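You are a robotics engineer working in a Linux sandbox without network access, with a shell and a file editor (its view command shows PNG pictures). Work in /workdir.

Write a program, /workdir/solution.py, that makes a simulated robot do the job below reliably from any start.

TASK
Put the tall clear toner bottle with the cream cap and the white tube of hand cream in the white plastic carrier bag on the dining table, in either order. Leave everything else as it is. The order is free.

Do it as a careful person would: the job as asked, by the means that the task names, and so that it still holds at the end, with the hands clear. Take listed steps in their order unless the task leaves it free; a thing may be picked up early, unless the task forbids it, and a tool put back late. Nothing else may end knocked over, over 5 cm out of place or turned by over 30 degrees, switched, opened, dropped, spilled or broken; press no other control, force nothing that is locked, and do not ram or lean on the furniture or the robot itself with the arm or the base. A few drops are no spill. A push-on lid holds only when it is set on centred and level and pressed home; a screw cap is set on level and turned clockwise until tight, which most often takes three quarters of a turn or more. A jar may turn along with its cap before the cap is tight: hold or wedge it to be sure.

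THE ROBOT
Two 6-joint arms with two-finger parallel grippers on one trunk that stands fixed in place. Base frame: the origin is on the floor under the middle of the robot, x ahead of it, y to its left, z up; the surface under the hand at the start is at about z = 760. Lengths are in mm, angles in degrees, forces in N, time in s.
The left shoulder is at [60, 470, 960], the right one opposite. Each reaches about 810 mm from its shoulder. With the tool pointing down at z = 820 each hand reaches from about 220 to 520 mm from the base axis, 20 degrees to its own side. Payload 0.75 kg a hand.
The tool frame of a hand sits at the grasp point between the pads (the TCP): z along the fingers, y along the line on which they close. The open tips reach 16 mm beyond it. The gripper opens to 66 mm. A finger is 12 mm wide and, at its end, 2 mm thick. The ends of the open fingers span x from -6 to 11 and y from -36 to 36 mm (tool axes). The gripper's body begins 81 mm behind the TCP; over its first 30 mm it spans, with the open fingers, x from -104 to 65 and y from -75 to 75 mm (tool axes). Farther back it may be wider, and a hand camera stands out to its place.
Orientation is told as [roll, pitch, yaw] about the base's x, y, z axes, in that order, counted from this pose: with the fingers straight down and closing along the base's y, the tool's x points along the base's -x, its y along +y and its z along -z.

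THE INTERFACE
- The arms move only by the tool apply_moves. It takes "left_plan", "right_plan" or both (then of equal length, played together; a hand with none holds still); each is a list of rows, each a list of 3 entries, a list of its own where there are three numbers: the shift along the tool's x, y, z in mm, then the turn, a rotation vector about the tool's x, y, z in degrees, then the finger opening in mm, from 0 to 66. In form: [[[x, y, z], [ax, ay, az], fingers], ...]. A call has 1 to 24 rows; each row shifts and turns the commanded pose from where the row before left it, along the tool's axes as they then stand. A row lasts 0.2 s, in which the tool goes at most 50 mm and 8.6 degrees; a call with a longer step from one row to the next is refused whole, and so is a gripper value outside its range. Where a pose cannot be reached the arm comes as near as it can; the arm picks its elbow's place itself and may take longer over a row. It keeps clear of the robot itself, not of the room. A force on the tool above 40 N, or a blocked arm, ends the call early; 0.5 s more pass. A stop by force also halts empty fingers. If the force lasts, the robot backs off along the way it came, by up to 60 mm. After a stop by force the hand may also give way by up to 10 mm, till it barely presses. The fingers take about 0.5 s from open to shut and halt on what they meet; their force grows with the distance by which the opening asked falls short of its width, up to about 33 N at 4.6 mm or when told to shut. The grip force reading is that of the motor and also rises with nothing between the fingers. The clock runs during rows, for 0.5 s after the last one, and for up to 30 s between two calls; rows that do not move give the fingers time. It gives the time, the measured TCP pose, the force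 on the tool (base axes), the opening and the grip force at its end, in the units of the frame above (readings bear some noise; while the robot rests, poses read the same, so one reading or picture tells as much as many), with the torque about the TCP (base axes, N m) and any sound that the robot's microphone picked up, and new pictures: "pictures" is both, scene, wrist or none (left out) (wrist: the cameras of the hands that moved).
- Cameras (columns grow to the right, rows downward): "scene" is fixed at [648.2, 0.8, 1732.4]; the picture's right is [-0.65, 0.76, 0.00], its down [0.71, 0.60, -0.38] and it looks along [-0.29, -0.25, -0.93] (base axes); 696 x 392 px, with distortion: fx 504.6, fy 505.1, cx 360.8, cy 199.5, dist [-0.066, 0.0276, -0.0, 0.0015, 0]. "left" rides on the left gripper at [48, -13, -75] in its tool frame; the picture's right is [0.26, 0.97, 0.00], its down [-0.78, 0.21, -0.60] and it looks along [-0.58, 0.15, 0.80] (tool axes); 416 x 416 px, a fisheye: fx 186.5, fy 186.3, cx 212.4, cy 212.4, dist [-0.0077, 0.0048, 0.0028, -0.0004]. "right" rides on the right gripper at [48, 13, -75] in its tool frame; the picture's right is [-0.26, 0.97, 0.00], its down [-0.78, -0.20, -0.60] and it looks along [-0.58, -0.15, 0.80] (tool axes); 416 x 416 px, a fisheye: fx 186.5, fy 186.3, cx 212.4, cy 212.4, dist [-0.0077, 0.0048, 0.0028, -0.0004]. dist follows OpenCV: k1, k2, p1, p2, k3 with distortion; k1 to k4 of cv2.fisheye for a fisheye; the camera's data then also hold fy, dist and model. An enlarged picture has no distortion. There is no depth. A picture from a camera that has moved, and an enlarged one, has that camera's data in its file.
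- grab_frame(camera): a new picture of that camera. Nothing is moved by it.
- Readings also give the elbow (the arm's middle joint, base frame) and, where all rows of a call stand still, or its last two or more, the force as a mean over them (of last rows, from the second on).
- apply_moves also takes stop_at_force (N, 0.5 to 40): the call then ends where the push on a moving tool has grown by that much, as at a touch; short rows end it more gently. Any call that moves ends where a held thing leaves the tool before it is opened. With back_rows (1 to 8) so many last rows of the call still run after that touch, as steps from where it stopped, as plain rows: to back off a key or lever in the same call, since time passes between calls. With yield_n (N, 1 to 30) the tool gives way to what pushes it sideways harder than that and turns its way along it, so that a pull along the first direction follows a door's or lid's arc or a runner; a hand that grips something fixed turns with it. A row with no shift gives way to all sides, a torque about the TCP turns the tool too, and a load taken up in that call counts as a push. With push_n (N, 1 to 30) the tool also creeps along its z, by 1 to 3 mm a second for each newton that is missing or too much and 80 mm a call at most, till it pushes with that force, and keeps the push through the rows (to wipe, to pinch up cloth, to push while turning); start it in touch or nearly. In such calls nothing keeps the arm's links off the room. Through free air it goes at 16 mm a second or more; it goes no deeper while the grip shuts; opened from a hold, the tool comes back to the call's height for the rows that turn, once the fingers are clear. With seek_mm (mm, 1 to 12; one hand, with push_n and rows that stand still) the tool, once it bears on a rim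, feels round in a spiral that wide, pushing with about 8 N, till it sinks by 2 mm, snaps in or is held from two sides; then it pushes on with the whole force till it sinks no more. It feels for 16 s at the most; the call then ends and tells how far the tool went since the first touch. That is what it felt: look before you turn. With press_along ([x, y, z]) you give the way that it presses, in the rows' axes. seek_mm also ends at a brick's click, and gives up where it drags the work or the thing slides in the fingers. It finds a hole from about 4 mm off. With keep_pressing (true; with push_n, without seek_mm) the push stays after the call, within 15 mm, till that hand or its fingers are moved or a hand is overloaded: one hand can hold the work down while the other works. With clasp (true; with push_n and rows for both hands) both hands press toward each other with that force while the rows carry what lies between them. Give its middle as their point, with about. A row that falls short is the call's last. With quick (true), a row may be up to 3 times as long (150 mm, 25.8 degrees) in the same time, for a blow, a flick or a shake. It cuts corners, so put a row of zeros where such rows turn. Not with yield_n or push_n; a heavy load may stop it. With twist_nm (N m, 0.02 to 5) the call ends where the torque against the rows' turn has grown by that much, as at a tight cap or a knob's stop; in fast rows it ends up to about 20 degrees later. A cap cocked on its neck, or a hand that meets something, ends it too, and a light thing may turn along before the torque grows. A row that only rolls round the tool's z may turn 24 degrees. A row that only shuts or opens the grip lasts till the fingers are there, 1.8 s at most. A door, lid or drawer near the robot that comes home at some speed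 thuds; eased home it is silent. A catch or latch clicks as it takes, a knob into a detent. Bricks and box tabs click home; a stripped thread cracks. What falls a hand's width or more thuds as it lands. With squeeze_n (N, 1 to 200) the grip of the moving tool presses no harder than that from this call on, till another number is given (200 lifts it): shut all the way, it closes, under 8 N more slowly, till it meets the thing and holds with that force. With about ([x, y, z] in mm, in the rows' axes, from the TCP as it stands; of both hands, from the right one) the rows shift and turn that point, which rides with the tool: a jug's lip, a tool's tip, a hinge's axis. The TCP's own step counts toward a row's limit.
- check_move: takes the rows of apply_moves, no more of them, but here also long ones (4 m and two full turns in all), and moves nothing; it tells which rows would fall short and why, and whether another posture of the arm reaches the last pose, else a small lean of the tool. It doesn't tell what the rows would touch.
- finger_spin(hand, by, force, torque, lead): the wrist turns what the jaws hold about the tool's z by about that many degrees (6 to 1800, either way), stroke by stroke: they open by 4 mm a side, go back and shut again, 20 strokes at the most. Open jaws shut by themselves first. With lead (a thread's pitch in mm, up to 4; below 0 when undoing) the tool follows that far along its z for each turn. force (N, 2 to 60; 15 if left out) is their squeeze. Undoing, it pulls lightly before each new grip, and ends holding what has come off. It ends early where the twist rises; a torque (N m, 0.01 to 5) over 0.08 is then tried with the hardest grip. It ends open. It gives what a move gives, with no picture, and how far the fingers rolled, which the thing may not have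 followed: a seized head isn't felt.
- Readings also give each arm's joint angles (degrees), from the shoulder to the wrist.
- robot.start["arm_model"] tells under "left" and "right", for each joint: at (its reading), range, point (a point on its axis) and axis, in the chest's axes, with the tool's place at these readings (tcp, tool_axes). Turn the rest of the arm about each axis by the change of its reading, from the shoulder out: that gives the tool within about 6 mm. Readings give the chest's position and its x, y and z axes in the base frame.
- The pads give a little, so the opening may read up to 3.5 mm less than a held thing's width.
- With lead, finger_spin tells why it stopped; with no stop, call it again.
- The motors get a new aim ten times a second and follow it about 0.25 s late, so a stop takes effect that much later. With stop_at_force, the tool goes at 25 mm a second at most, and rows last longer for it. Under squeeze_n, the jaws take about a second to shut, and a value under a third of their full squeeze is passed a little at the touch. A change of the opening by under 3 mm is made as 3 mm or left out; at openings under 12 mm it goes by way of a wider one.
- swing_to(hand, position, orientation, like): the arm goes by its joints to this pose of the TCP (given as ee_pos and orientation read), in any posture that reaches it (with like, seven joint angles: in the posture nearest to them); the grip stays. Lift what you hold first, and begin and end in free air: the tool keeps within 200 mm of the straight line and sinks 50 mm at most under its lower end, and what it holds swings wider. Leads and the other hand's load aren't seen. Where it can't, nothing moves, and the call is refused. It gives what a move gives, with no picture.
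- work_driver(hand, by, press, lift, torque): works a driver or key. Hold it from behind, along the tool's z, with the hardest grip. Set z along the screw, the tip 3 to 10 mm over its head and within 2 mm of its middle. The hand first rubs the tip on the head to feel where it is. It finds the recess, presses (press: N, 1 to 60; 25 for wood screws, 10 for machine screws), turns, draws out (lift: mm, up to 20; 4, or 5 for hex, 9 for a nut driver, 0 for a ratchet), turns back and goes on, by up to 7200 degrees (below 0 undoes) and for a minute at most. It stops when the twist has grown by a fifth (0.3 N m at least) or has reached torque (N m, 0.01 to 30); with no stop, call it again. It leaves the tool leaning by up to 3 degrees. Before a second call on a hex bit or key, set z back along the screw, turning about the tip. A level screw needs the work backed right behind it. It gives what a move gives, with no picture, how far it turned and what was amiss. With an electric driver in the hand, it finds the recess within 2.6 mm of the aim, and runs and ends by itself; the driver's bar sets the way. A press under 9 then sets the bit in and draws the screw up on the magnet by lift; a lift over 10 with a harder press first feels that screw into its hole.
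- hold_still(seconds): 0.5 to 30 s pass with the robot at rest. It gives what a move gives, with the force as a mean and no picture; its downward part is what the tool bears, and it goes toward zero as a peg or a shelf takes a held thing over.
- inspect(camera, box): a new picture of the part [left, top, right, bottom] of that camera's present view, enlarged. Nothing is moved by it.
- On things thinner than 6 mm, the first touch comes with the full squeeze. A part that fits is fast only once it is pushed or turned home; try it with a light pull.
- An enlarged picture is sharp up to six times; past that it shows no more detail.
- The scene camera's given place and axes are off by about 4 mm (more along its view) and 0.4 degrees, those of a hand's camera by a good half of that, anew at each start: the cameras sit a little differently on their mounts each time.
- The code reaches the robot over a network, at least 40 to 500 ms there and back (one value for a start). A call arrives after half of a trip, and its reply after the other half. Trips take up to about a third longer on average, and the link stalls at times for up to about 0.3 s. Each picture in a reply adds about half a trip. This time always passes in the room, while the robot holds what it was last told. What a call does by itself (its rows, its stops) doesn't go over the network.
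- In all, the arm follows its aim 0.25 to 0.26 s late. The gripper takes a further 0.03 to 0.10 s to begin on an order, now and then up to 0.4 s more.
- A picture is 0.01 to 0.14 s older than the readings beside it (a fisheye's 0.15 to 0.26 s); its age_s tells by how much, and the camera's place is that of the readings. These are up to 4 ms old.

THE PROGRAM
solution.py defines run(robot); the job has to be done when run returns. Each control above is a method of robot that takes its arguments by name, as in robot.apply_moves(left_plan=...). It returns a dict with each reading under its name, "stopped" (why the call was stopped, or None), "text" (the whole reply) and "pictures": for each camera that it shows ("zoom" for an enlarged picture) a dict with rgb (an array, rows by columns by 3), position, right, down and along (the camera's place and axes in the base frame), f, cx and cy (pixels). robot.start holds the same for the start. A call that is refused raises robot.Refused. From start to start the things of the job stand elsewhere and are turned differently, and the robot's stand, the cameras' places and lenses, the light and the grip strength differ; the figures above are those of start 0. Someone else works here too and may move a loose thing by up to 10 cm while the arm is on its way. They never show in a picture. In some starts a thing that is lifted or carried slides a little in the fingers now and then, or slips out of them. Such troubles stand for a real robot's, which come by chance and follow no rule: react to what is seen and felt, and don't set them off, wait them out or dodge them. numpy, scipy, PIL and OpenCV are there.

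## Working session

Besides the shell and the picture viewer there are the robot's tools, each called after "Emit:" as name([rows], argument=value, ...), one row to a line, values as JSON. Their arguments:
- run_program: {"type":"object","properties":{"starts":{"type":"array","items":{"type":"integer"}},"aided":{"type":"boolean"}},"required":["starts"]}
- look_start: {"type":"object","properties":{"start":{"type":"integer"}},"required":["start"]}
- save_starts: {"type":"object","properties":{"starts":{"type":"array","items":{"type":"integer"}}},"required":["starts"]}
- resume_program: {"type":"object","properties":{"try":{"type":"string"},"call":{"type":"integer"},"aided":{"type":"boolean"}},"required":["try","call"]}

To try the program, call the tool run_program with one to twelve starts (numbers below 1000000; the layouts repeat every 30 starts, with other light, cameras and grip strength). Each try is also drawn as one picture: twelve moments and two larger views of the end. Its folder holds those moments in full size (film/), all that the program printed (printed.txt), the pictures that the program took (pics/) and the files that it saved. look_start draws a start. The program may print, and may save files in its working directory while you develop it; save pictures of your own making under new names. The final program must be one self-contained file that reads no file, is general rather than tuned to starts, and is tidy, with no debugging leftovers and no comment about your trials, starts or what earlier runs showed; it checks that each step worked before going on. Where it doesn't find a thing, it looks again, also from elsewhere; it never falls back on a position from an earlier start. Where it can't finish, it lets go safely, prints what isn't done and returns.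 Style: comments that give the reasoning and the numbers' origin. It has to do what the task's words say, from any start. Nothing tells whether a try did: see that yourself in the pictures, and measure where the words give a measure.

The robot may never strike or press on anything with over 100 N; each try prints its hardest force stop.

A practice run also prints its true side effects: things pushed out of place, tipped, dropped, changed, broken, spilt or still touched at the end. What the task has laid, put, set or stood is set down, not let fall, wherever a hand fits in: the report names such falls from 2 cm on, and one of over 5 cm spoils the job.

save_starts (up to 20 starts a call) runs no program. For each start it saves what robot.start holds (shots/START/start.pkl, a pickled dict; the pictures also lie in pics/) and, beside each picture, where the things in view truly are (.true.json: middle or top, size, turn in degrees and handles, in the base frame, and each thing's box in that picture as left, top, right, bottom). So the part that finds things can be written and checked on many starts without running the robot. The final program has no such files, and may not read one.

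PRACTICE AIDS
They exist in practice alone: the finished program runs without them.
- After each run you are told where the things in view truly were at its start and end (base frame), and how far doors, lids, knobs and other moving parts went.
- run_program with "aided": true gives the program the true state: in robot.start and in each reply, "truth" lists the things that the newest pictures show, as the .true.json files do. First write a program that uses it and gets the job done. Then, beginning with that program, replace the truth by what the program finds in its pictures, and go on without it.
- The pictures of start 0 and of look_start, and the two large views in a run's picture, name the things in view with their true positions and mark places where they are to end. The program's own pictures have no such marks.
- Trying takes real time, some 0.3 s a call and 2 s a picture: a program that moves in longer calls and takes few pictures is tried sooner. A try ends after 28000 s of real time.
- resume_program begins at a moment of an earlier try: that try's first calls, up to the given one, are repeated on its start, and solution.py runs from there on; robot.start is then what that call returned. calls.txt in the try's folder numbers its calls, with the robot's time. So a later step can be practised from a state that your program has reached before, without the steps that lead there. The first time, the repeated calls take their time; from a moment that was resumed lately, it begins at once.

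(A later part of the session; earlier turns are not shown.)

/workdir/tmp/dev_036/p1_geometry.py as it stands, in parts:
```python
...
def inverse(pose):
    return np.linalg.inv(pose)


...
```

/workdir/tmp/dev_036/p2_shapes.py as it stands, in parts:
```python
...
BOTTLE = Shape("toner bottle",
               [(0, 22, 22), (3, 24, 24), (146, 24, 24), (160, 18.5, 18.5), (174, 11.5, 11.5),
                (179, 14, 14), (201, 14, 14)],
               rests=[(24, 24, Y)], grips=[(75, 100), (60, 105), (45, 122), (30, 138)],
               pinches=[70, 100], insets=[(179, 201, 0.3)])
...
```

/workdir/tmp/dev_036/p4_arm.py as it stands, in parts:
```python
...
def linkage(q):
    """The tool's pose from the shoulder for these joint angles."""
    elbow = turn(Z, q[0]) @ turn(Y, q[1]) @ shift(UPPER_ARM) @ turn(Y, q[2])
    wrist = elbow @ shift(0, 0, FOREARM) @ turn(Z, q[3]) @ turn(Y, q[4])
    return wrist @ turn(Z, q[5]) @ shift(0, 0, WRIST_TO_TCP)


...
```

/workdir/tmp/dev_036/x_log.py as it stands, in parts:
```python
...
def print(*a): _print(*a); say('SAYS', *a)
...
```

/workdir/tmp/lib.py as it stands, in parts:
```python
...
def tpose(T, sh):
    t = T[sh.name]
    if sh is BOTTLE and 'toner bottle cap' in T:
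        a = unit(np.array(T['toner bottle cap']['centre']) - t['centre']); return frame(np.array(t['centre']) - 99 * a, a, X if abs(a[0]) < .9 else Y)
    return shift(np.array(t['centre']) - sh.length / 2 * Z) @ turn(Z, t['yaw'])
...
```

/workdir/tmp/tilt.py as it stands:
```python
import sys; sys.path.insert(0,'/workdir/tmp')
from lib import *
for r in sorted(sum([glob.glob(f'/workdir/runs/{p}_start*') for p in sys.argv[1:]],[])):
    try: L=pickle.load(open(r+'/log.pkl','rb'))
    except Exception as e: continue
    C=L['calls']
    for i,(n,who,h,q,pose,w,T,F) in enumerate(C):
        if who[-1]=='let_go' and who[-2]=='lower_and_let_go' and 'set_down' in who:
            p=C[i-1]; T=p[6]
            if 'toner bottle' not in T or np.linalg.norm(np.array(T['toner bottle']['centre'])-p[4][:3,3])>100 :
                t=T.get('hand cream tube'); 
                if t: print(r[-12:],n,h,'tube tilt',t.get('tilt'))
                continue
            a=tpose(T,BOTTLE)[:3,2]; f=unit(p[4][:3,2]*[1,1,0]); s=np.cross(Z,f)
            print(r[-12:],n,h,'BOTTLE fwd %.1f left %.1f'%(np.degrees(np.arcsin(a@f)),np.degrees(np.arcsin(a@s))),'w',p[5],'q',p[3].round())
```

```bash
cd /workdir; python3 tmp/tilt.py 038; cat > tmp/tilt2.py <<'E'
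import sys; sys.path.insert(0,'/workdir/tmp')
from lib import *
# true axis of the bottle in the believed tool frame, along a carry
for r in sys.argv[1:]:
    L=pickle.load(open(f'/workdir/runs/{r}/log.pkl','rb')); print(r)
    for n,who,h,q,pose,w,T,F in L['calls']:
        if w<50 and 'toner bottle' in T and np.linalg.norm(np.array(T['toner bottle']['centre'])-pose[:3,3])<60 and n<70:
            P=tpose(T,BOTTLE); H=inverse(pose)@P; a=H[:3,2]; s=-H[:3,3]@a
            rd=linkage(q); ar=rd[:3,:3].T@P[:3,2]
            print(n,who[-1][:10],'q',q.round(),'ang %.1f side %.1f | raw ang %.1f side %.1f'%(np.degrees(np.arctan2(-a[2],-a[0])),np.degrees(np.arcsin(a[1])),np.degrees(np.arctan2(-ar[2],-ar[0])),np.degrees(np.arcsin(ar[1]))),'s %.0f'%s,'off',(H[:3,3]+s*a).round(),'worldtilt %.1f'%np.degrees(np.arccos(P[2,2])))
E
python3 tmp/tilt2.py 038_start530 038_start740 038_start770; grep -h "check_gr ton\|cal left" runs/038_start530/log.txt | head -14
```

```text
038_start530 44 left BOTTLE fwd 6.8 left 6.8 w 42.0 q [-47.  32. 118.   1. -42.  -1.]
038_start530 128 left tube tilt 3
038_start740 46 left BOTTLE fwd 5.0 left 6.1 w 41.9 q [-46.  31. 118.   4. -42.  -1.]
038_start740 137 left tube tilt 2
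038_start740 172 right tube tilt 4
038_start740 297 left tube tilt 3
038_start770 43 left BOTTLE fwd 5.6 left 6.4 w 41.7 q [-47.  33. 117.   2. -43.  -0.]
038_start770 133 left tube tilt 3
038_start530
29 pick q [ -52.   46.   91.   53.  102. -146.] ang 15.2 side 1.1 | raw ang 14.7 side 0.8 s 99 off [ 1. -4. -3.] worldtilt 0.6
30 withdraw q [ -52.   40.   92.   53.  104. -143.] ang 15.1 side 0.7 | raw ang 14.4 side 0.3 s 98 off [ 1. -3. -2.] worldtilt 0.9
32 carry_to q [ -52.   27.   90.   51.   99. -113.] ang 14.4 side 1.0 | raw ang 12.2 side 1.4 s 98 off [ 0. -3. -1.] worldtilt 20.6
33 carry_to q [-50.  20.  99.  32.  57. -70.] ang 13.8 side 2.6 | raw ang 11.2 side 5.8 s 95 off [ 0.  2. -2.] worldtilt 52.0
34 carry_to q [-48.  10. 113.   0. -17.   1.] ang 15.1 side 2.1 | raw ang 14.2 side 5.4 s 98 off [ 1. 16. -2.] worldtilt 5.0
35 carry_to q [-47.  23. 118.   1. -34.  -0.] ang 14.9 side 3.1 | raw ang 14.1 side 5.9 s 98 off [ 1. 12. -2.] worldtilt 5.8
37 set_down q [-47.  23. 118.   3. -33.  -3.] ang 15.0 side 3.4 | raw ang 14.3 side 6.2 s 98 off [ 1. 12. -2.] worldtilt 8.1
38 set_down q [-47.  28. 118.   1. -37.  -2.] ang 14.9 side 3.0 | raw ang 14.2 side 5.7 s 98 off [ 1. 12. -2.] worldtilt 8.6
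39 lower_and_ q [-47.  29. 118.   1. -38.  -2.] ang 15.1 side 3.0 | raw ang 14.3 side 5.7 s 98 off [ 1. 12. -2.] worldtilt 8.5
40 lower_and_ q [-47.  30. 118.   1. -39.  -2.] ang 14.6 side 2.5 | raw ang 13.9 side 5.2 s 98 off [ 1. 13. -2.] worldtilt 8.5
41 lower_and_ q [-47.  31. 118.   1. -39.  -2.] ang 15.2 side 3.0 | raw ang 14.4 side 5.6 s 98 off [ 1. 12. -2.] worldtilt 8.5
42 lower_and_ q [-47.  31. 118.   1. -40.  -2.] ang 14.0 side 2.8 | raw ang 13.3 side 5.4 s 98 off [ 1. 12. -2.] worldtilt 8.5
43 lower_and_ q [-47.  32. 118.   1. -42.  -1.] ang 12.4 side 3.8 | raw ang 11.7 side 6.5 s 98 off [ 1. 12. -2.] worldtilt 9.7
038_start740
32 pick q [ -52.   46.   90.   54.  103. -145.] ang 15.2 side 3.1 | raw ang 14.4 side 2.8 s 99 off [-0. -3. -0.] worldtilt 3.1
33 withdraw q [ -52.   41.   90.   54.  106. -141.] ang 15.4 side 3.2 | raw ang 14.5 side 2.8 s 99 off [-0. -3. -0.] worldtilt 3.1
35 carry_to q [ -51.   27.   94.   55.   79. -111.] ang 14.6 side 4.5 | raw ang 12.6 side 5.8 s 98 off [-0.  2.  2.] worldtilt 23.0
36 carry_to q [-48.  15. 100.  55.  35. -78.] ang 14.9 side 5.3 | raw ang 13.6 side 8.5 s 97 off [ 1. 10.  1.] worldtilt 28.5
37 carry_to q [-46.  13. 112.  26. -17. -23.] ang 14.5 side 5.2 | raw ang 14.7 side 8.3 s 100 off [ 3. 16. -5.] worldtilt 9.8
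38 carry_to q [-46.  22. 118.   3. -32.   0.] ang 14.4 side 5.3 | raw ang 14.2 side 8.0 s 102 off [ 2. 16. -3.] worldtilt 6.8
40 set_down q [-46.  23. 119.   4. -33.  -0.] ang 14.5 side 5.8 | raw ang 14.4 side 8.5 s 101 off [ 2. 15. -3.] worldtilt 7.4
41 set_down q [-46.  29. 119.   4. -39.  -1.] ang 14.0 side 4.8 | raw ang 13.8 side 7.3 s 102 off [ 2. 16. -3.] worldtilt 7.4
42 lower_and_ q [-46.  30. 119.   4. -40.  -1.] ang 14.4 side 5.6 | raw ang 14.3 side 8.1 s 101 off [ 2. 15. -3.] worldtilt 8.0
43 lower_and_ q [-46.  30. 119.   4. -41.  -1.] ang 14.4 side 5.5 | raw ang 14.3 side 7.9 s 102 off [ 2. 15. -3.] worldtilt 8.0
44 lower_and_ q [-46.  31. 119.   4. -42.  -1.] ang 14.2 side 5.1 | raw ang 14.1 side 7.4 s 102 off [ 2. 16. -3.] worldtilt 7.4
45 lower_and_ q [-46.  31. 118.   4. -42.  -1.] ang 12.8 side 5.0 | raw ang 12.7 side 7.5 s 102 off [ 2. 16. -3.] worldtilt 7.9
038_start770
28 pick q [ -53.   45.   92.   54.  101. -146.] ang 14.7 side 2.0 | raw ang 14.2 side 1.5 s 98 off [  0. -12.  -3.] worldtilt 1.9
29 withdraw q [ -53.   40.   93.   54.  104. -142.] ang 15.0 side 1.9 | raw ang 14.4 side 1.3 s 100 off [  0. -12.  -2.] worldtilt 2.2
31 carry_to q [ -52.   26.   91.   52.   98. -112.] ang 14.5 side 2.2 | raw ang 12.0 side 2.5 s 96 off [ -1. -10.   1.] worldtilt 20.1
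32 carry_to q [-50.  20.  99.  33.  54. -68.] ang 14.1 side 3.5 | raw ang 11.3 side 7.0 s 89 off [-1. -1.  2.] worldtilt 51.1
33 carry_to q [-47.  11. 112.   2. -17.   0.] ang 15.3 side 3.1 | raw ang 14.3 side 6.8 s 98 off [-0. 18.  5.] worldtilt 5.2
34 carry_to q [-47.  23. 117.   3. -34.  -0.] ang 14.8 side 2.8 | raw ang 13.8 side 5.9 s 98 off [-0. 16.  4.] worldtilt 5.0
36 set_down q [-47.  24. 117.   3. -35.  -1.] ang 15.2 side 3.8 | raw ang 14.3 side 6.9 s 97 off [-0. 15.  5.] worldtilt 6.3
37 set_down q [-47.  29. 117.   2. -39.  -1.] ang 14.3 side 3.5 | raw ang 13.4 side 6.4 s 97 off [-0. 15.  4.] worldtilt 7.3
38 lower_and_ q [-47.  30. 117.   2. -40.  -1.] ang 14.5 side 3.5 | raw ang 13.6 side 6.4 s 96 off [-0. 15.  4.] worldtilt 7.3
39 lower_and_ q [-47.  31. 117.   2. -40.  -1.] ang 15.3 side 3.4 | raw ang 14.4 side 6.2 s 98 off [-0. 15.  5.] worldtilt 6.8
40 lower_and_ q [-47.  32. 117.   2. -41.  -1.] ang 15.0 side 3.8 | raw ang 14.2 side 6.7 s 97 off [-0. 14.  5.] worldtilt 7.4
41 lower_and_ q [-47.  32. 117.   2. -42.  -1.] ang 14.1 side 3.9 | raw ang 13.3 side 6.7 s 98 off [-0. 14.  4.] worldtilt 7.4
42 lower_and_ q [-47.  33. 117.   2. -43.  -0.] ang 12.3 side 4.5 | raw ang 11.4 side 7.4 s 97 off [ 0. 14.  4.] worldtilt 8.5
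     cal left [ 1.   0.  -0.1 -2.6  0.9 -0.3] [-5.2  3.2  0. ]
     cal left [ 1.1 -0.1 -0.1 -2.7  1.3 -1. ] [-1.9  2.9  0.4]
     fit pick/check_gr ton 0.54 moved [-3 3 2] s 96 off [1 3 -2] ang 17 err [-6 1 2]
     fit pick/check_gr ton 0.52 moved [-22 3 -3] s 96 off [1 3 -2] ang 17 err [-6 1 2]
     fit pick/check_gr ton 0.43 moved [-12 3 -4] s 125 off [4 2 -9] ang 24 err [-7 -2 -28]
     fit pick/check_gr ton 0.35 moved [-9 5 3] s 149 off [5 2 -9] ang 27 err [-7 4 -52]
     fit pick/check_gr ton 0.31 moved [-27 5 0] s 151 off [4 2 -8] ang 28 err [-8 5 -54]
     fit pick/check_gr ton 0.21 moved [-20 7 8] s 181 off [2 3 -4] ang 24 err [-8 11 -82]
     fit carry_to/check_gr ton 0.42 moved [-1 -2 1] s 97 off [0 1 -1] ang 20 err [-7 -9 3]
     fit carry_to/check_gr ton 0.38 moved [-18 -2 -3] s 99 off [0 1 0] ang 21 err [-6 -9 0]
     fit carry_to/check_gr ton 0.31 moved [-10 -2 -3] s 127 off [2 1 -4] ang 23 err [-7 -7 -27]
     fit carry_to/check_gr ton 0.27 moved [-15 -2 -2] s 143 off [1 1 -3] ang 22 err [-5 -9 -43]
     fit carry_to/check_gr ton 0.21 moved [-8 0 5] s 172 off [0 3 0] ang 21 err [-1 -11 -72]
     fit carry_to/check_gr ton 0.18 moved [-14 0 5] s 186 off [3 4 -6] ang 26 err [0 -12 -86]
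```

```bash
cd /workdir; cat > tmp/cg.py <<'E'
import sys; sys.path.insert(0,'/workdir/tmp')
from lib import *
# collect the bottle's grip checks from aided runs
out=[]
for r in sorted(sum([glob.glob(f'/workdir/runs/{p}_start*') for p in ('026','027','028','035','036','038')],[])):
    try: L=pickle.load(open(r+'/log.pkl','rb'))
    except Exception: continue
    last=None
    for who,name,d,guess,spread,kw,score,pose,T,tool,w in L['fits']:
        if who[-1]!='check_grip' or name!=BOTTLE.name or 'toner bottle' not in T: continue
        if last is not None and np.array_equal(last['d']['rgb'],d['rgb']):
            last['res'].append((score,pose)); continue
        last=dict(run=r[-12:],who=who,d=d,guess=guess,res=[(score,pose)],true=inverse(tool)@tpose(T,BOTTLE),w=w,first='pick' in who[-2:]); out.append(last)
pickle.dump(out,open('/workdir/tmp/cg.pkl','wb'))
def desc(H):
    a=H[:3,2]; s=-H[:3,3]@a
    return 'ang %5.1f side %4.1f s %3.0f z %3.0f'%(np.degrees(np.arctan2(-a[2],-a[0])),np.degrees(np.arcsin(a[1])),s,(H[:3,3]+s*a)[2])
for i,e in enumerate(out):
    sc,p=max(e['res'],key=first)
    print(i,e['run'][1:],e['who'][-2][:6].ljust(6),'w%4.1f'%e['w'],'| G',desc(e['guess'])[:9],'| T',desc(e['true']),'| M %.2f'%sc,desc(p))
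E
python3 tmp/cg.py
```

```text
0 26_start101 pick   w43.3 | G ang  29.9 | T ang  30.1 side -0.6 s 103 z  -7 | M 0.34 ang  30.6 side -2.4 s 103 z  -3
1 26_start101 carry_ w43.3 | G ang  30.6 | T ang  30.7 side -1.0 s 101 z  -4 | M 0.37 ang  31.9 side -2.5 s 104 z  -2
2 26_start118 pick   w42.1 | G ang  15.1 | T ang  15.5 side -0.2 s 100 z  -7 | M 0.36 ang  14.3 side -0.3 s  93 z  -2
3 26_start118 carry_ w42.1 | G ang  14.3 | T ang  15.1 side -0.2 s 101 z  -5 | M 0.38 ang  15.7 side -0.1 s  97 z  -2
4 26_start227 pick   w44.3 | G ang  30.2 | T ang  30.3 side  0.9 s 108 z  -1 | M 0.45 ang  31.9 side  0.5 s 104 z  -3
5 26_start227 carry_ w44.3 | G ang  31.9 | T ang  32.1 side  0.8 s 105 z  -1 | M 0.43 ang  33.1 side  0.2 s 106 z  -3
6 26_start236 pick   w41.9 | G ang  15.4 | T ang  15.3 side -0.1 s  98 z -10 | M 0.41 ang  14.3 side  0.2 s  91 z  -1
7 26_start236 carry_ w41.9 | G ang  14.3 | T ang  15.5 side  0.2 s  91 z   1 | M 0.40 ang  16.1 side  0.6 s  98 z  -2
8 26_start267 pick   w43.1 | G ang  15.1 | T ang  15.5 side -0.6 s  97 z  -2 | M 0.25 ang  15.5 side -0.2 s  92 z  -0
9 26_start267 carry_ w41.5 | G ang  15.5 | T ang  13.5 side -0.7 s 104 z  -7 | M 0.37 ang  13.1 side -0.7 s 102 z  -8
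10 26_start267 carry_ w41.5 | G ang  13.1 | T ang  13.5 side -0.4 s 105 z  -7 | M 0.34 ang  13.4 side -0.9 s 101 z  -8
11 26_start272 pick   w40.8 | G ang  15.2 | T ang  16.8 side  0.8 s 123 z -10 | M 0.20 ang  16.8 side -1.3 s 120 z  -4
12 26_start272 carry_ w40.8 | G ang  18.4 | T ang  17.3 side  0.6 s 121 z  -7 | M 0.24 ang  17.5 side -1.4 s 138 z  -5
13 27_start272 pick   w41.0 | G ang  15.0 | T ang  17.7 side  1.3 s 124 z -10 | M 0.28 ang  19.9 side -0.7 s 124 z  -4
14 27_start272 recove w41.0 | G ang  19.9 | T ang  17.7 side  1.4 s 123 z -10 | M 0.28 ang  20.5 side -0.8 s 125 z  -4
15 27_start272 pick   w40.8 | G ang  15.1 | T ang  16.7 side  0.2 s 122 z -11 | M 0.26 ang  19.9 side -0.9 s 124 z  -4
16 27_start272 recove w40.8 | G ang  19.9 | T ang  17.3 side  0.2 s 121 z -11 | M 0.28 ang  19.1 side -1.1 s 122 z  -4
17 27_start272 pick   w40.2 | G ang  15.2 | T ang  15.3 side  1.3 s 101 z -14 | M 0.27 ang  19.7 side  0.4 s 101 z  -7
18 27_start272 carry_ w40.2 | G ang  19.7 | T ang  11.5 side  1.3 s  98 z -11 | M 0.32 ang  18.0 side  1.0 s  99 z  -9
19 27_start300 pick   w42.2 | G ang  30.0 | T ang  30.0 side -0.2 s 104 z  -3 | M 0.44 ang  32.6 side -1.9 s 105 z  -3
20 27_start300 carry_ w42.2 | G ang  32.6 | T ang  29.5 side -0.8 s 109 z -13 | M 0.51 ang  31.9 side -2.5 s 105 z  -2
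21 27_start301 pick   w42.7 | G ang  15.1 | T ang  13.8 side -1.4 s 107 z -11 | M 0.47 ang  13.3 side  0.1 s 107 z  -6
22 27_start301 carry_ w42.7 | G ang  13.3 | T ang  11.4 side -0.6 s 107 z   5 | M 0.44 ang  15.3 side -0.0 s 109 z  -5
23 27_start302 pick   w42.0 | G ang  15.0 | T ang  15.3 side -0.2 s 101 z  -7 | M 0.47 ang  17.7 side -1.0 s  98 z  -4
24 27_start302 recove w 0.0 | G ang  17.7 | T ang 106.2 side -5.7 s -16 z  48 | M 0.10 ang  32.1 side -0.7 s 157 z   4
25 27_start303 pick   w42.9 | G ang  15.6 | T ang  15.9 side -0.1 s  99 z  -6 | M 0.49 ang  19.1 side -0.0 s  97 z  -0
26 27_start303 carry_ w42.9 | G ang  19.1 | T ang  16.6 side -0.9 s  97 z  -5 | M 0.44 ang  18.8 side -1.2 s  97 z  -0
27 27_start304 pick   w42.6 | G ang  15.4 | T ang  15.7 side  0.1 s  99 z  -9 | M 0.31 ang  18.5 side -0.2 s  98 z  -3
28 27_start304 carry_ w42.6 | G ang  18.5 | T ang  15.4 side  0.4 s  99 z  -7 | M 0.29 ang  18.0 side -0.8 s  96 z  -1
29 27_start305 pick   w42.0 | G ang  30.0 | T ang  29.9 side  1.0 s 140 z  -5 | M 0.52 ang  30.6 side  0.1 s 141 z  -4
30 27_start305 recove w42.0 | G ang  30.6 | T ang  29.9 side  0.9 s 140 z  -5 | M 0.51 ang  31.1 side  0.1 s 140 z  -4
31 27_start305 pick   w41.8 | G ang  30.0 | T ang  31.2 side  0.1 s 102 z  -6 | M 0.50 ang  30.8 side -0.8 s 105 z  -1
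32 27_start305 carry_ w41.8 | G ang  30.8 | T ang  31.8 side  0.6 s 105 z  -9 | M 0.51 ang  30.4 side -0.5 s 105 z  -0
33 27_start306 pick   w44.9 | G ang  30.0 | T ang  30.4 side -0.4 s 108 z   1 | M 0.46 ang  30.8 side  1.0 s 106 z   1
34 27_start306 carry_ w44.9 | G ang  30.8 | T ang  31.3 side -0.6 s 105 z   1 | M 0.47 ang  32.7 side  1.5 s 107 z   1
35 27_start307 pick   w42.9 | G ang  30.0 | T ang  30.9 side -0.0 s 101 z  -3 | M 0.60 ang  31.8 side  0.5 s 105 z  -4
36 27_start307 carry_ w42.0 | G ang  31.8 | T ang  33.1 side -1.2 s 116 z  -9 | M 0.53 ang  37.2 side -1.2 s 114 z  -7
37 27_start308 pick   w42.6 | G ang  30.0 | T ang  30.2 side -0.3 s 106 z  -6 | M 0.53 ang  32.2 side  0.4 s 107 z  -4
38 27_start308 carry_ w42.6 | G ang  32.2 | T ang  30.0 side  0.3 s 111 z  -8 | M 0.55 ang  32.1 side  0.1 s 107 z  -2
39 27_start309 pick   w41.8 | G ang  15.2 | T ang  17.5 side -0.8 s 120 z   4 | M 0.40 ang  20.3 side  0.5 s 122 z  -5
40 27_start309 recove w41.8 | G ang  20.3 | T ang  18.0 side -1.1 s 120 z   4 | M 0.40 ang  20.7 side  0.5 s 122 z  -6
41 27_start309 pick   w41.5 | G ang  15.4 | T ang  16.2 side -0.2 s  98 z   3 | M 0.40 ang  18.6 side  1.2 s  95 z  -5
42 27_start309 carry_ w41.3 | G ang  18.6 | T ang  18.8 side -0.3 s 109 z -15 | M 0.39 ang  25.3 side  0.6 s 100 z  -9
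43 27_start310 pick   w41.6 | G ang  15.2 | T ang  15.1 side  0.6 s 102 z  -8 | M 0.36 ang  16.8 side -1.4 s 102 z  -2
44 27_start310 carry_ w41.6 | G ang  16.8 | T ang  14.5 side  0.3 s 102 z  -9 | M 0.33 ang  19.1 side -0.7 s 102 z  -2
45 28_start330 pick   w42.9 | G ang  30.1 | T ang  29.7 side -0.7 s 103 z   8 | M 0.45 ang  30.5 side -2.7 s 105 z   2
46 28_start330 carry_ w 0.0 | G ang  30.5 | T ang -61.9 side -17.6 s  15 z 163 | M 0.07 ang  27.5 side -2.6 s 113 z  -7
47 28_start330 pick   w44.5 | G ang -30.2 | T ang -28.3 side  1.2 s  70 z  -2 | M 0.50 ang -28.4 side -0.2 s  71 z   3
48 28_start330 carry_ w44.5 | G ang -28.4 | T ang -28.4 side  1.2 s  78 z   0 | M 0.46 ang -27.5 side -0.4 s  72 z   3
49 28_start330 pick   w43.3 | G ang  30.2 | T ang  27.2 side  0.5 s 106 z   0 | M 0.61 ang  27.5 side -0.9 s  99 z   4
50 28_start330 carry_ w43.3 | G ang  27.5 | T ang  26.6 side  0.4 s 100 z  -6 | M 0.52 ang  29.5 side -1.0 s 102 z   4
51 28_start333 pick   w42.9 | G ang  15.4 | T ang  15.9 side  0.3 s  96 z  -4 | M 0.26 ang  18.7 side -0.5 s  96 z  -0
52 28_start333 carry_ w 0.0 | G ang  18.7 | T ang -79.0 side 49.9 s   1 z -26 | M 0.08 ang  25.0 side -0.9 s 200 z  -1
53 28_start333 pick   w45.8 | G ang -30.0 | T ang -27.7 side -2.3 s  67 z   9 | M 0.38 ang -26.6 side -1.8 s  72 z   9
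54 28_start333 carry_ w45.8 | G ang -26.6 | T ang -27.8 side -2.4 s  69 z  11 | M 0.39 ang -26.7 side -2.5 s  73 z  11
55 28_start333 pick   w42.0 | G ang   3.3 | T ang   4.2 side -0.8 s 101 z  -1 | M 0.34 ang   6.7 side -0.2 s 105 z  -1
56 28_start333 carry_ w42.0 | G ang   6.7 | T ang   4.2 side -0.2 s 107 z  -4 | M 0.24 ang   5.9 side -0.8 s 126 z  -1
57 28_start335 pick   w43.8 | G ang  29.9 | T ang  31.3 side  0.2 s 104 z   2 | M 0.45 ang  32.6 side -0.8 s 107 z  -2
58 28_start335 carry_ w21.1 | G ang  32.6 | T ang  11.3 side -0.7 s 207 z -10 | M 0.13 ang  31.9 side  0.5 s 199 z -17
59 28_start335 recove w21.1 | G ang  31.9 | T ang  11.3 side -0.7 s 207 z -10 | M 0.18 ang  32.7 side  1.8 s 199 z -18
60 28_start335 pick   w42.6 | G ang   3.1 | T ang   3.2 side  0.9 s  98 z  -4 | M 0.43 ang   4.4 side -0.4 s 104 z  -4
61 28_start335 carry_ w42.6 | G ang   4.4 | T ang   3.1 side  1.1 s 111 z  -4 | M 0.33 ang   5.5 side -0.8 s 105 z  -4
62 28_start338 pick   w42.3 | G ang  30.1 | T ang  33.7 side  0.8 s 140 z  -9 | M 0.42 ang  34.3 side  1.5 s 137 z   0
63 28_start338 recove w42.3 | G ang  34.3 | T ang  33.8 side  0.8 s 139 z  -9 | M 0.45 ang  34.3 side  1.6 s 140 z  -3
64 28_start338 pick   w42.3 | G ang  30.4 | T ang  34.7 side -0.5 s 112 z  -7 | M 0.44 ang  35.4 side -0.0 s 115 z  -2
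65 28_start338 recove w42.3 | G ang  35.4 | T ang  34.7 side -0.5 s 111 z  -7 | M 0.45 ang  35.7 side  0.1 s 116 z  -1
66 28_start338 pick   w42.0 | G ang  30.2 | T ang  31.4 side  1.0 s 134 z  -8 | M 0.46 ang  32.7 side  1.1 s 136 z  -4
67 28_start338 recove w42.0 | G ang  32.7 | T ang  31.4 side  1.0 s 133 z  -7 | M 0.47 ang  32.9 side  1.3 s 135 z  -4
68 28_start338 pick   w42.6 | G ang  30.2 | T ang  30.7 side  0.8 s 102 z  -6 | M 0.43 ang  31.0 side  0.9 s 105 z   1
69 28_start338 carry_ w21.9 | G ang  31.0 | T ang  21.9 side -1.4 s 205 z -12 | M 0.26 ang  20.5 side -0.1 s 206 z  -3
70 28_start338 recove w21.9 | G ang  20.5 | T ang  21.9 side -1.4 s 205 z -12 | M 0.29 ang  20.7 side -0.1 s 206 z  -4
71 28_start338 carry_ w21.9 | G ang  20.7 | T ang  22.2 side -1.6 s 205 z -10 | M 0.26 ang  19.8 side -0.4 s 207 z  -2
72 28_start338 pick   w42.0 | G ang  30.3 | T ang  31.1 side  1.3 s 131 z  -5 | M 0.48 ang  32.7 side  2.1 s 131 z  -3
73 28_start338 recove w42.0 | G ang  32.7 | T ang  30.9 side  2.1 s 130 z  -4 | M 0.49 ang  33.2 side  2.4 s 131 z  -3
74 28_start338 pick   w42.6 | G ang  30.1 | T ang  29.6 side  0.4 s 101 z  -8 | M 0.44 ang  29.8 side  0.2 s 105 z   1
75 28_start338 carry_ w41.1 | G ang  29.8 | T ang  30.3 side  2.3 s 106 z -11 | M 0.46 ang  31.6 side  1.9 s 106 z  -4
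76 28_start339 pick   w44.4 | G ang  15.1 | T ang  15.9 side -1.3 s  98 z  -1 | M 0.57 ang  18.4 side  0.2 s  97 z  -2
77 28_start339 carry_ w 0.0 | G ang  18.4 | T ang -68.9 side 17.1 s  -6 z  73 | M 0.12 ang  18.8 side  0.6 s 164 z  -5
78 28_start339 pick   w45.6 | G ang  45.0 | T ang  44.9 side -0.6 s 126 z   7 | M 0.69 ang  43.2 side -0.8 s 120 z   5
79 28_start339 carry_ w45.6 | G ang  43.2 | T ang  43.4 side -0.9 s 128 z   9 | M 0.58 ang  44.0 side -1.1 s 121 z   5
80 28_start339 pick   w44.1 | G ang  29.6 | T ang  30.5 side -0.5 s 105 z  -0 | M 0.56 ang  32.6 side  0.8 s 106 z  -3
81 28_start339 carry_ w44.1 | G ang  32.6 | T ang  31.2 side  0.0 s  99 z   1 | M 0.58 ang  32.9 side  0.5 s 104 z  -2
82 28_start340 pick   w44.2 | G ang  15.2 | T ang  15.3 side  0.2 s  98 z   3 | M 0.39 ang  16.9 side -1.0 s  97 z   0
83 28_start340 carry_ w 0.0 | G ang  16.9 | T ang -62.0 side  8.9 s  11 z  49 | M 0.04 ang  17.8 side -0.7 s 181 z   7
84 28_start340 pick   w45.1 | G ang  15.2 | T ang  14.0 side  0.7 s  92 z   3 | M 0.44 ang  14.9 side -1.9 s  98 z   2
85 28_start340 carry_ w45.1 | G ang  14.9 | T ang  12.8 side  0.3 s  96 z  -0 | M 0.36 ang  18.3 side -3.3 s 105 z   4
86 28_start340 pick   w44.4 | G ang  30.2 | T ang  31.6 side -0.3 s 104 z  -2 | M 0.49 ang  33.0 side -0.5 s 104 z  -0
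87 28_start340 carry_ w44.4 | G ang  33.0 | T ang  31.3 side  0.6 s 107 z  -3 | M 0.53 ang  32.3 side -0.9 s 103 z  -0
88 35_start528 pick   w42.9 | G ang  15.3 | T ang  15.7 side  0.3 s 102 z  -5 | M 0.39 ang  16.8 side -1.0 s  99 z  -2
89 35_start528 carry_ w42.9 | G ang  16.8 | T ang  16.6 side  0.6 s  98 z  -3 | M 0.42 ang  17.9 side -1.2 s  98 z  -0
90 35_start531 pick   w43.2 | G ang  15.2 | T ang  15.9 side -0.1 s 141 z  -6 | M 0.34 ang  19.4 side  0.6 s 143 z  -6
91 35_start531 recove w43.2 | G ang  19.4 | T ang  15.3 side  0.0 s 140 z  -7 | M 0.35 ang  19.3 side  0.7 s 143 z  -6
92 35_start531 pick   w43.2 | G ang  15.1 | T ang  15.9 side -0.0 s  98 z  -6 | M 0.44 ang  18.4 side -0.2 s  96 z  -0
93 35_start531 carry_ w41.0 | G ang  18.4 | T ang  15.9 side  1.8 s 100 z  -7 | M 0.40 ang  19.4 side  0.7 s 105 z  -9
94 35_start531 carry_ w41.0 | G ang  19.4 | T ang  16.4 side  1.7 s 101 z  -6 | M 0.40 ang  18.9 side  0.7 s 104 z -10
95 35_start533 pick   w43.5 | G ang  15.4 | T ang  16.1 side -0.0 s  94 z  -9 | M 0.52 ang  19.2 side -0.2 s  95 z   0
96 35_start533 carry_ w42.6 | G ang  19.2 | T ang  12.6 side  1.1 s  97 z   1 | M 0.44 ang  15.7 side  0.1 s 106 z  -6
97 35_start620 pick   w42.5 | G ang  15.1 | T ang  15.4 side  2.6 s 100 z   4 | M 0.52 ang  17.6 side -0.6 s 100 z  -0
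98 35_start620 carry_ w42.5 | G ang  17.6 | T ang  14.2 side  4.7 s 104 z  -6 | M 0.44 ang  19.3 side -1.4 s 100 z   2
99 35_start620 pick   w41.8 | G ang  15.2 | T ang  16.3 side -0.5 s 100 z  -7 | M 0.52 ang  18.3 side  1.1 s  98 z  -1
100 35_start620 carry_ w41.8 | G ang  18.3 | T ang  16.3 side -0.7 s 104 z -11 | M 0.44 ang  19.6 side  0.9 s  99 z   2
101 36_start660 pick   w44.8 | G ang  30.3 | T ang  30.1 side -0.9 s 102 z   8 | M 0.44 ang  31.9 side -3.1 s 102 z  -1
102 36_start660 carry_ w44.8 | G ang  31.9 | T ang  30.1 side -2.1 s  99 z   0 | M 0.47 ang  31.2 side -3.5 s 101 z   0
103 36_start661 pick   w42.0 | G ang  15.3 | T ang  15.9 side -0.1 s  96 z -11 | M 0.39 ang  15.7 side  1.3 s  94 z  -3
104 36_start661 carry_ w42.0 | G ang  15.7 | T ang  13.7 side  0.6 s  98 z  -4 | M 0.37 ang  16.0 side  1.4 s  93 z  -2
105 36_start671 pick   w41.8 | G ang  15.0 | T ang  15.1 side  0.6 s 101 z  -1 | M 0.44 ang  17.1 side -1.2 s  99 z   0
106 36_start671 carry_ w41.8 | G ang  17.1 | T ang  15.9 side  0.7 s 106 z -12 | M 0.40 ang  17.8 side -1.4 s  99 z   1
107 36_start680 pick   w41.8 | G ang  15.2 | T ang  15.0 side  1.6 s  97 z  -8 | M 0.33 ang  16.6 side -1.6 s  98 z  -3
108 36_start680 carry_ w41.8 | G ang  16.6 | T ang  14.7 side  2.2 s  99 z  -2 | M 0.31 ang  19.8 side -2.7 s 103 z   0
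109 36_start680 pick   w42.5 | G ang  15.1 | T ang  15.8 side -0.2 s  98 z  -7 | M 0.35 ang  18.1 side  0.9 s  95 z  -2
110 36_start680 carry_ w42.5 | G ang  18.1 | T ang  15.9 side -0.6 s  92 z   1 | M 0.32 ang  18.7 side  1.2 s  95 z  -2
111 38_start530 pick   w42.0 | G ang  15.1 | T ang  15.1 side  0.7 s  98 z  -2 | M 0.54 ang  17.3 side -2.3 s  96 z  -2
112 38_start530 carry_ w42.0 | G ang  17.3 | T ang  14.9 side  3.1 s  99 z  -2 | M 0.42 ang  19.8 side -3.4 s  97 z  -1
113 38_start530 pick   w41.8 | G ang  15.1 | T ang  16.0 side -0.1 s 101 z  -6 | M 0.46 ang  18.6 side  1.0 s  95 z  -2
114 38_start530 carry_ w41.8 | G ang  18.6 | T ang  15.7 side -1.0 s 100 z  -5 | M 0.39 ang  18.3 side  0.9 s  96 z  -2
115 38_start740 pick   w41.9 | G ang  15.1 | T ang  15.4 side  3.2 s  99 z  -0 | M 0.47 ang  18.2 side -0.3 s  98 z  -0
116 38_start740 carry_ w41.9 | G ang  18.2 | T ang  14.4 side  5.3 s 102 z  -3 | M 0.36 ang  18.5 side -0.7 s  98 z  -0
117 38_start740 pick   w41.8 | G ang  15.0 | T ang  15.9 side -0.5 s 100 z  -4 | M 0.33 ang  18.6 side  1.1 s  99 z  -3
118 38_start740 carry_ w41.0 | G ang  18.6 | T ang  13.4 side -1.8 s 107 z -11 | M 0.28 ang  15.8 side  0.3 s 101 z  -6
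119 38_start770 pick   w41.8 | G ang  14.9 | T ang  15.2 side  2.5 s  99 z  -2 | M 0.34 ang  17.4 side -1.6 s  96 z  -0
120 38_start770 carry_ w41.8 | G ang  17.4 | T ang  15.2 side  3.3 s  98 z   4 | M 0.32 ang  18.3 side -1.9 s  98 z  -0
121 38_start770 pick   w43.2 | G ang  15.4 | T ang  15.5 side -0.6 s  97 z  -1 | M 0.25 ang  18.6 side  0.7 s  94 z   0
122 38_start770 carry_ w43.2 | G ang  18.6 | T ang  15.8 side -1.4 s  93 z   2 | M 0.30 ang  19.6 side  1.6 s  96 z  -1
```

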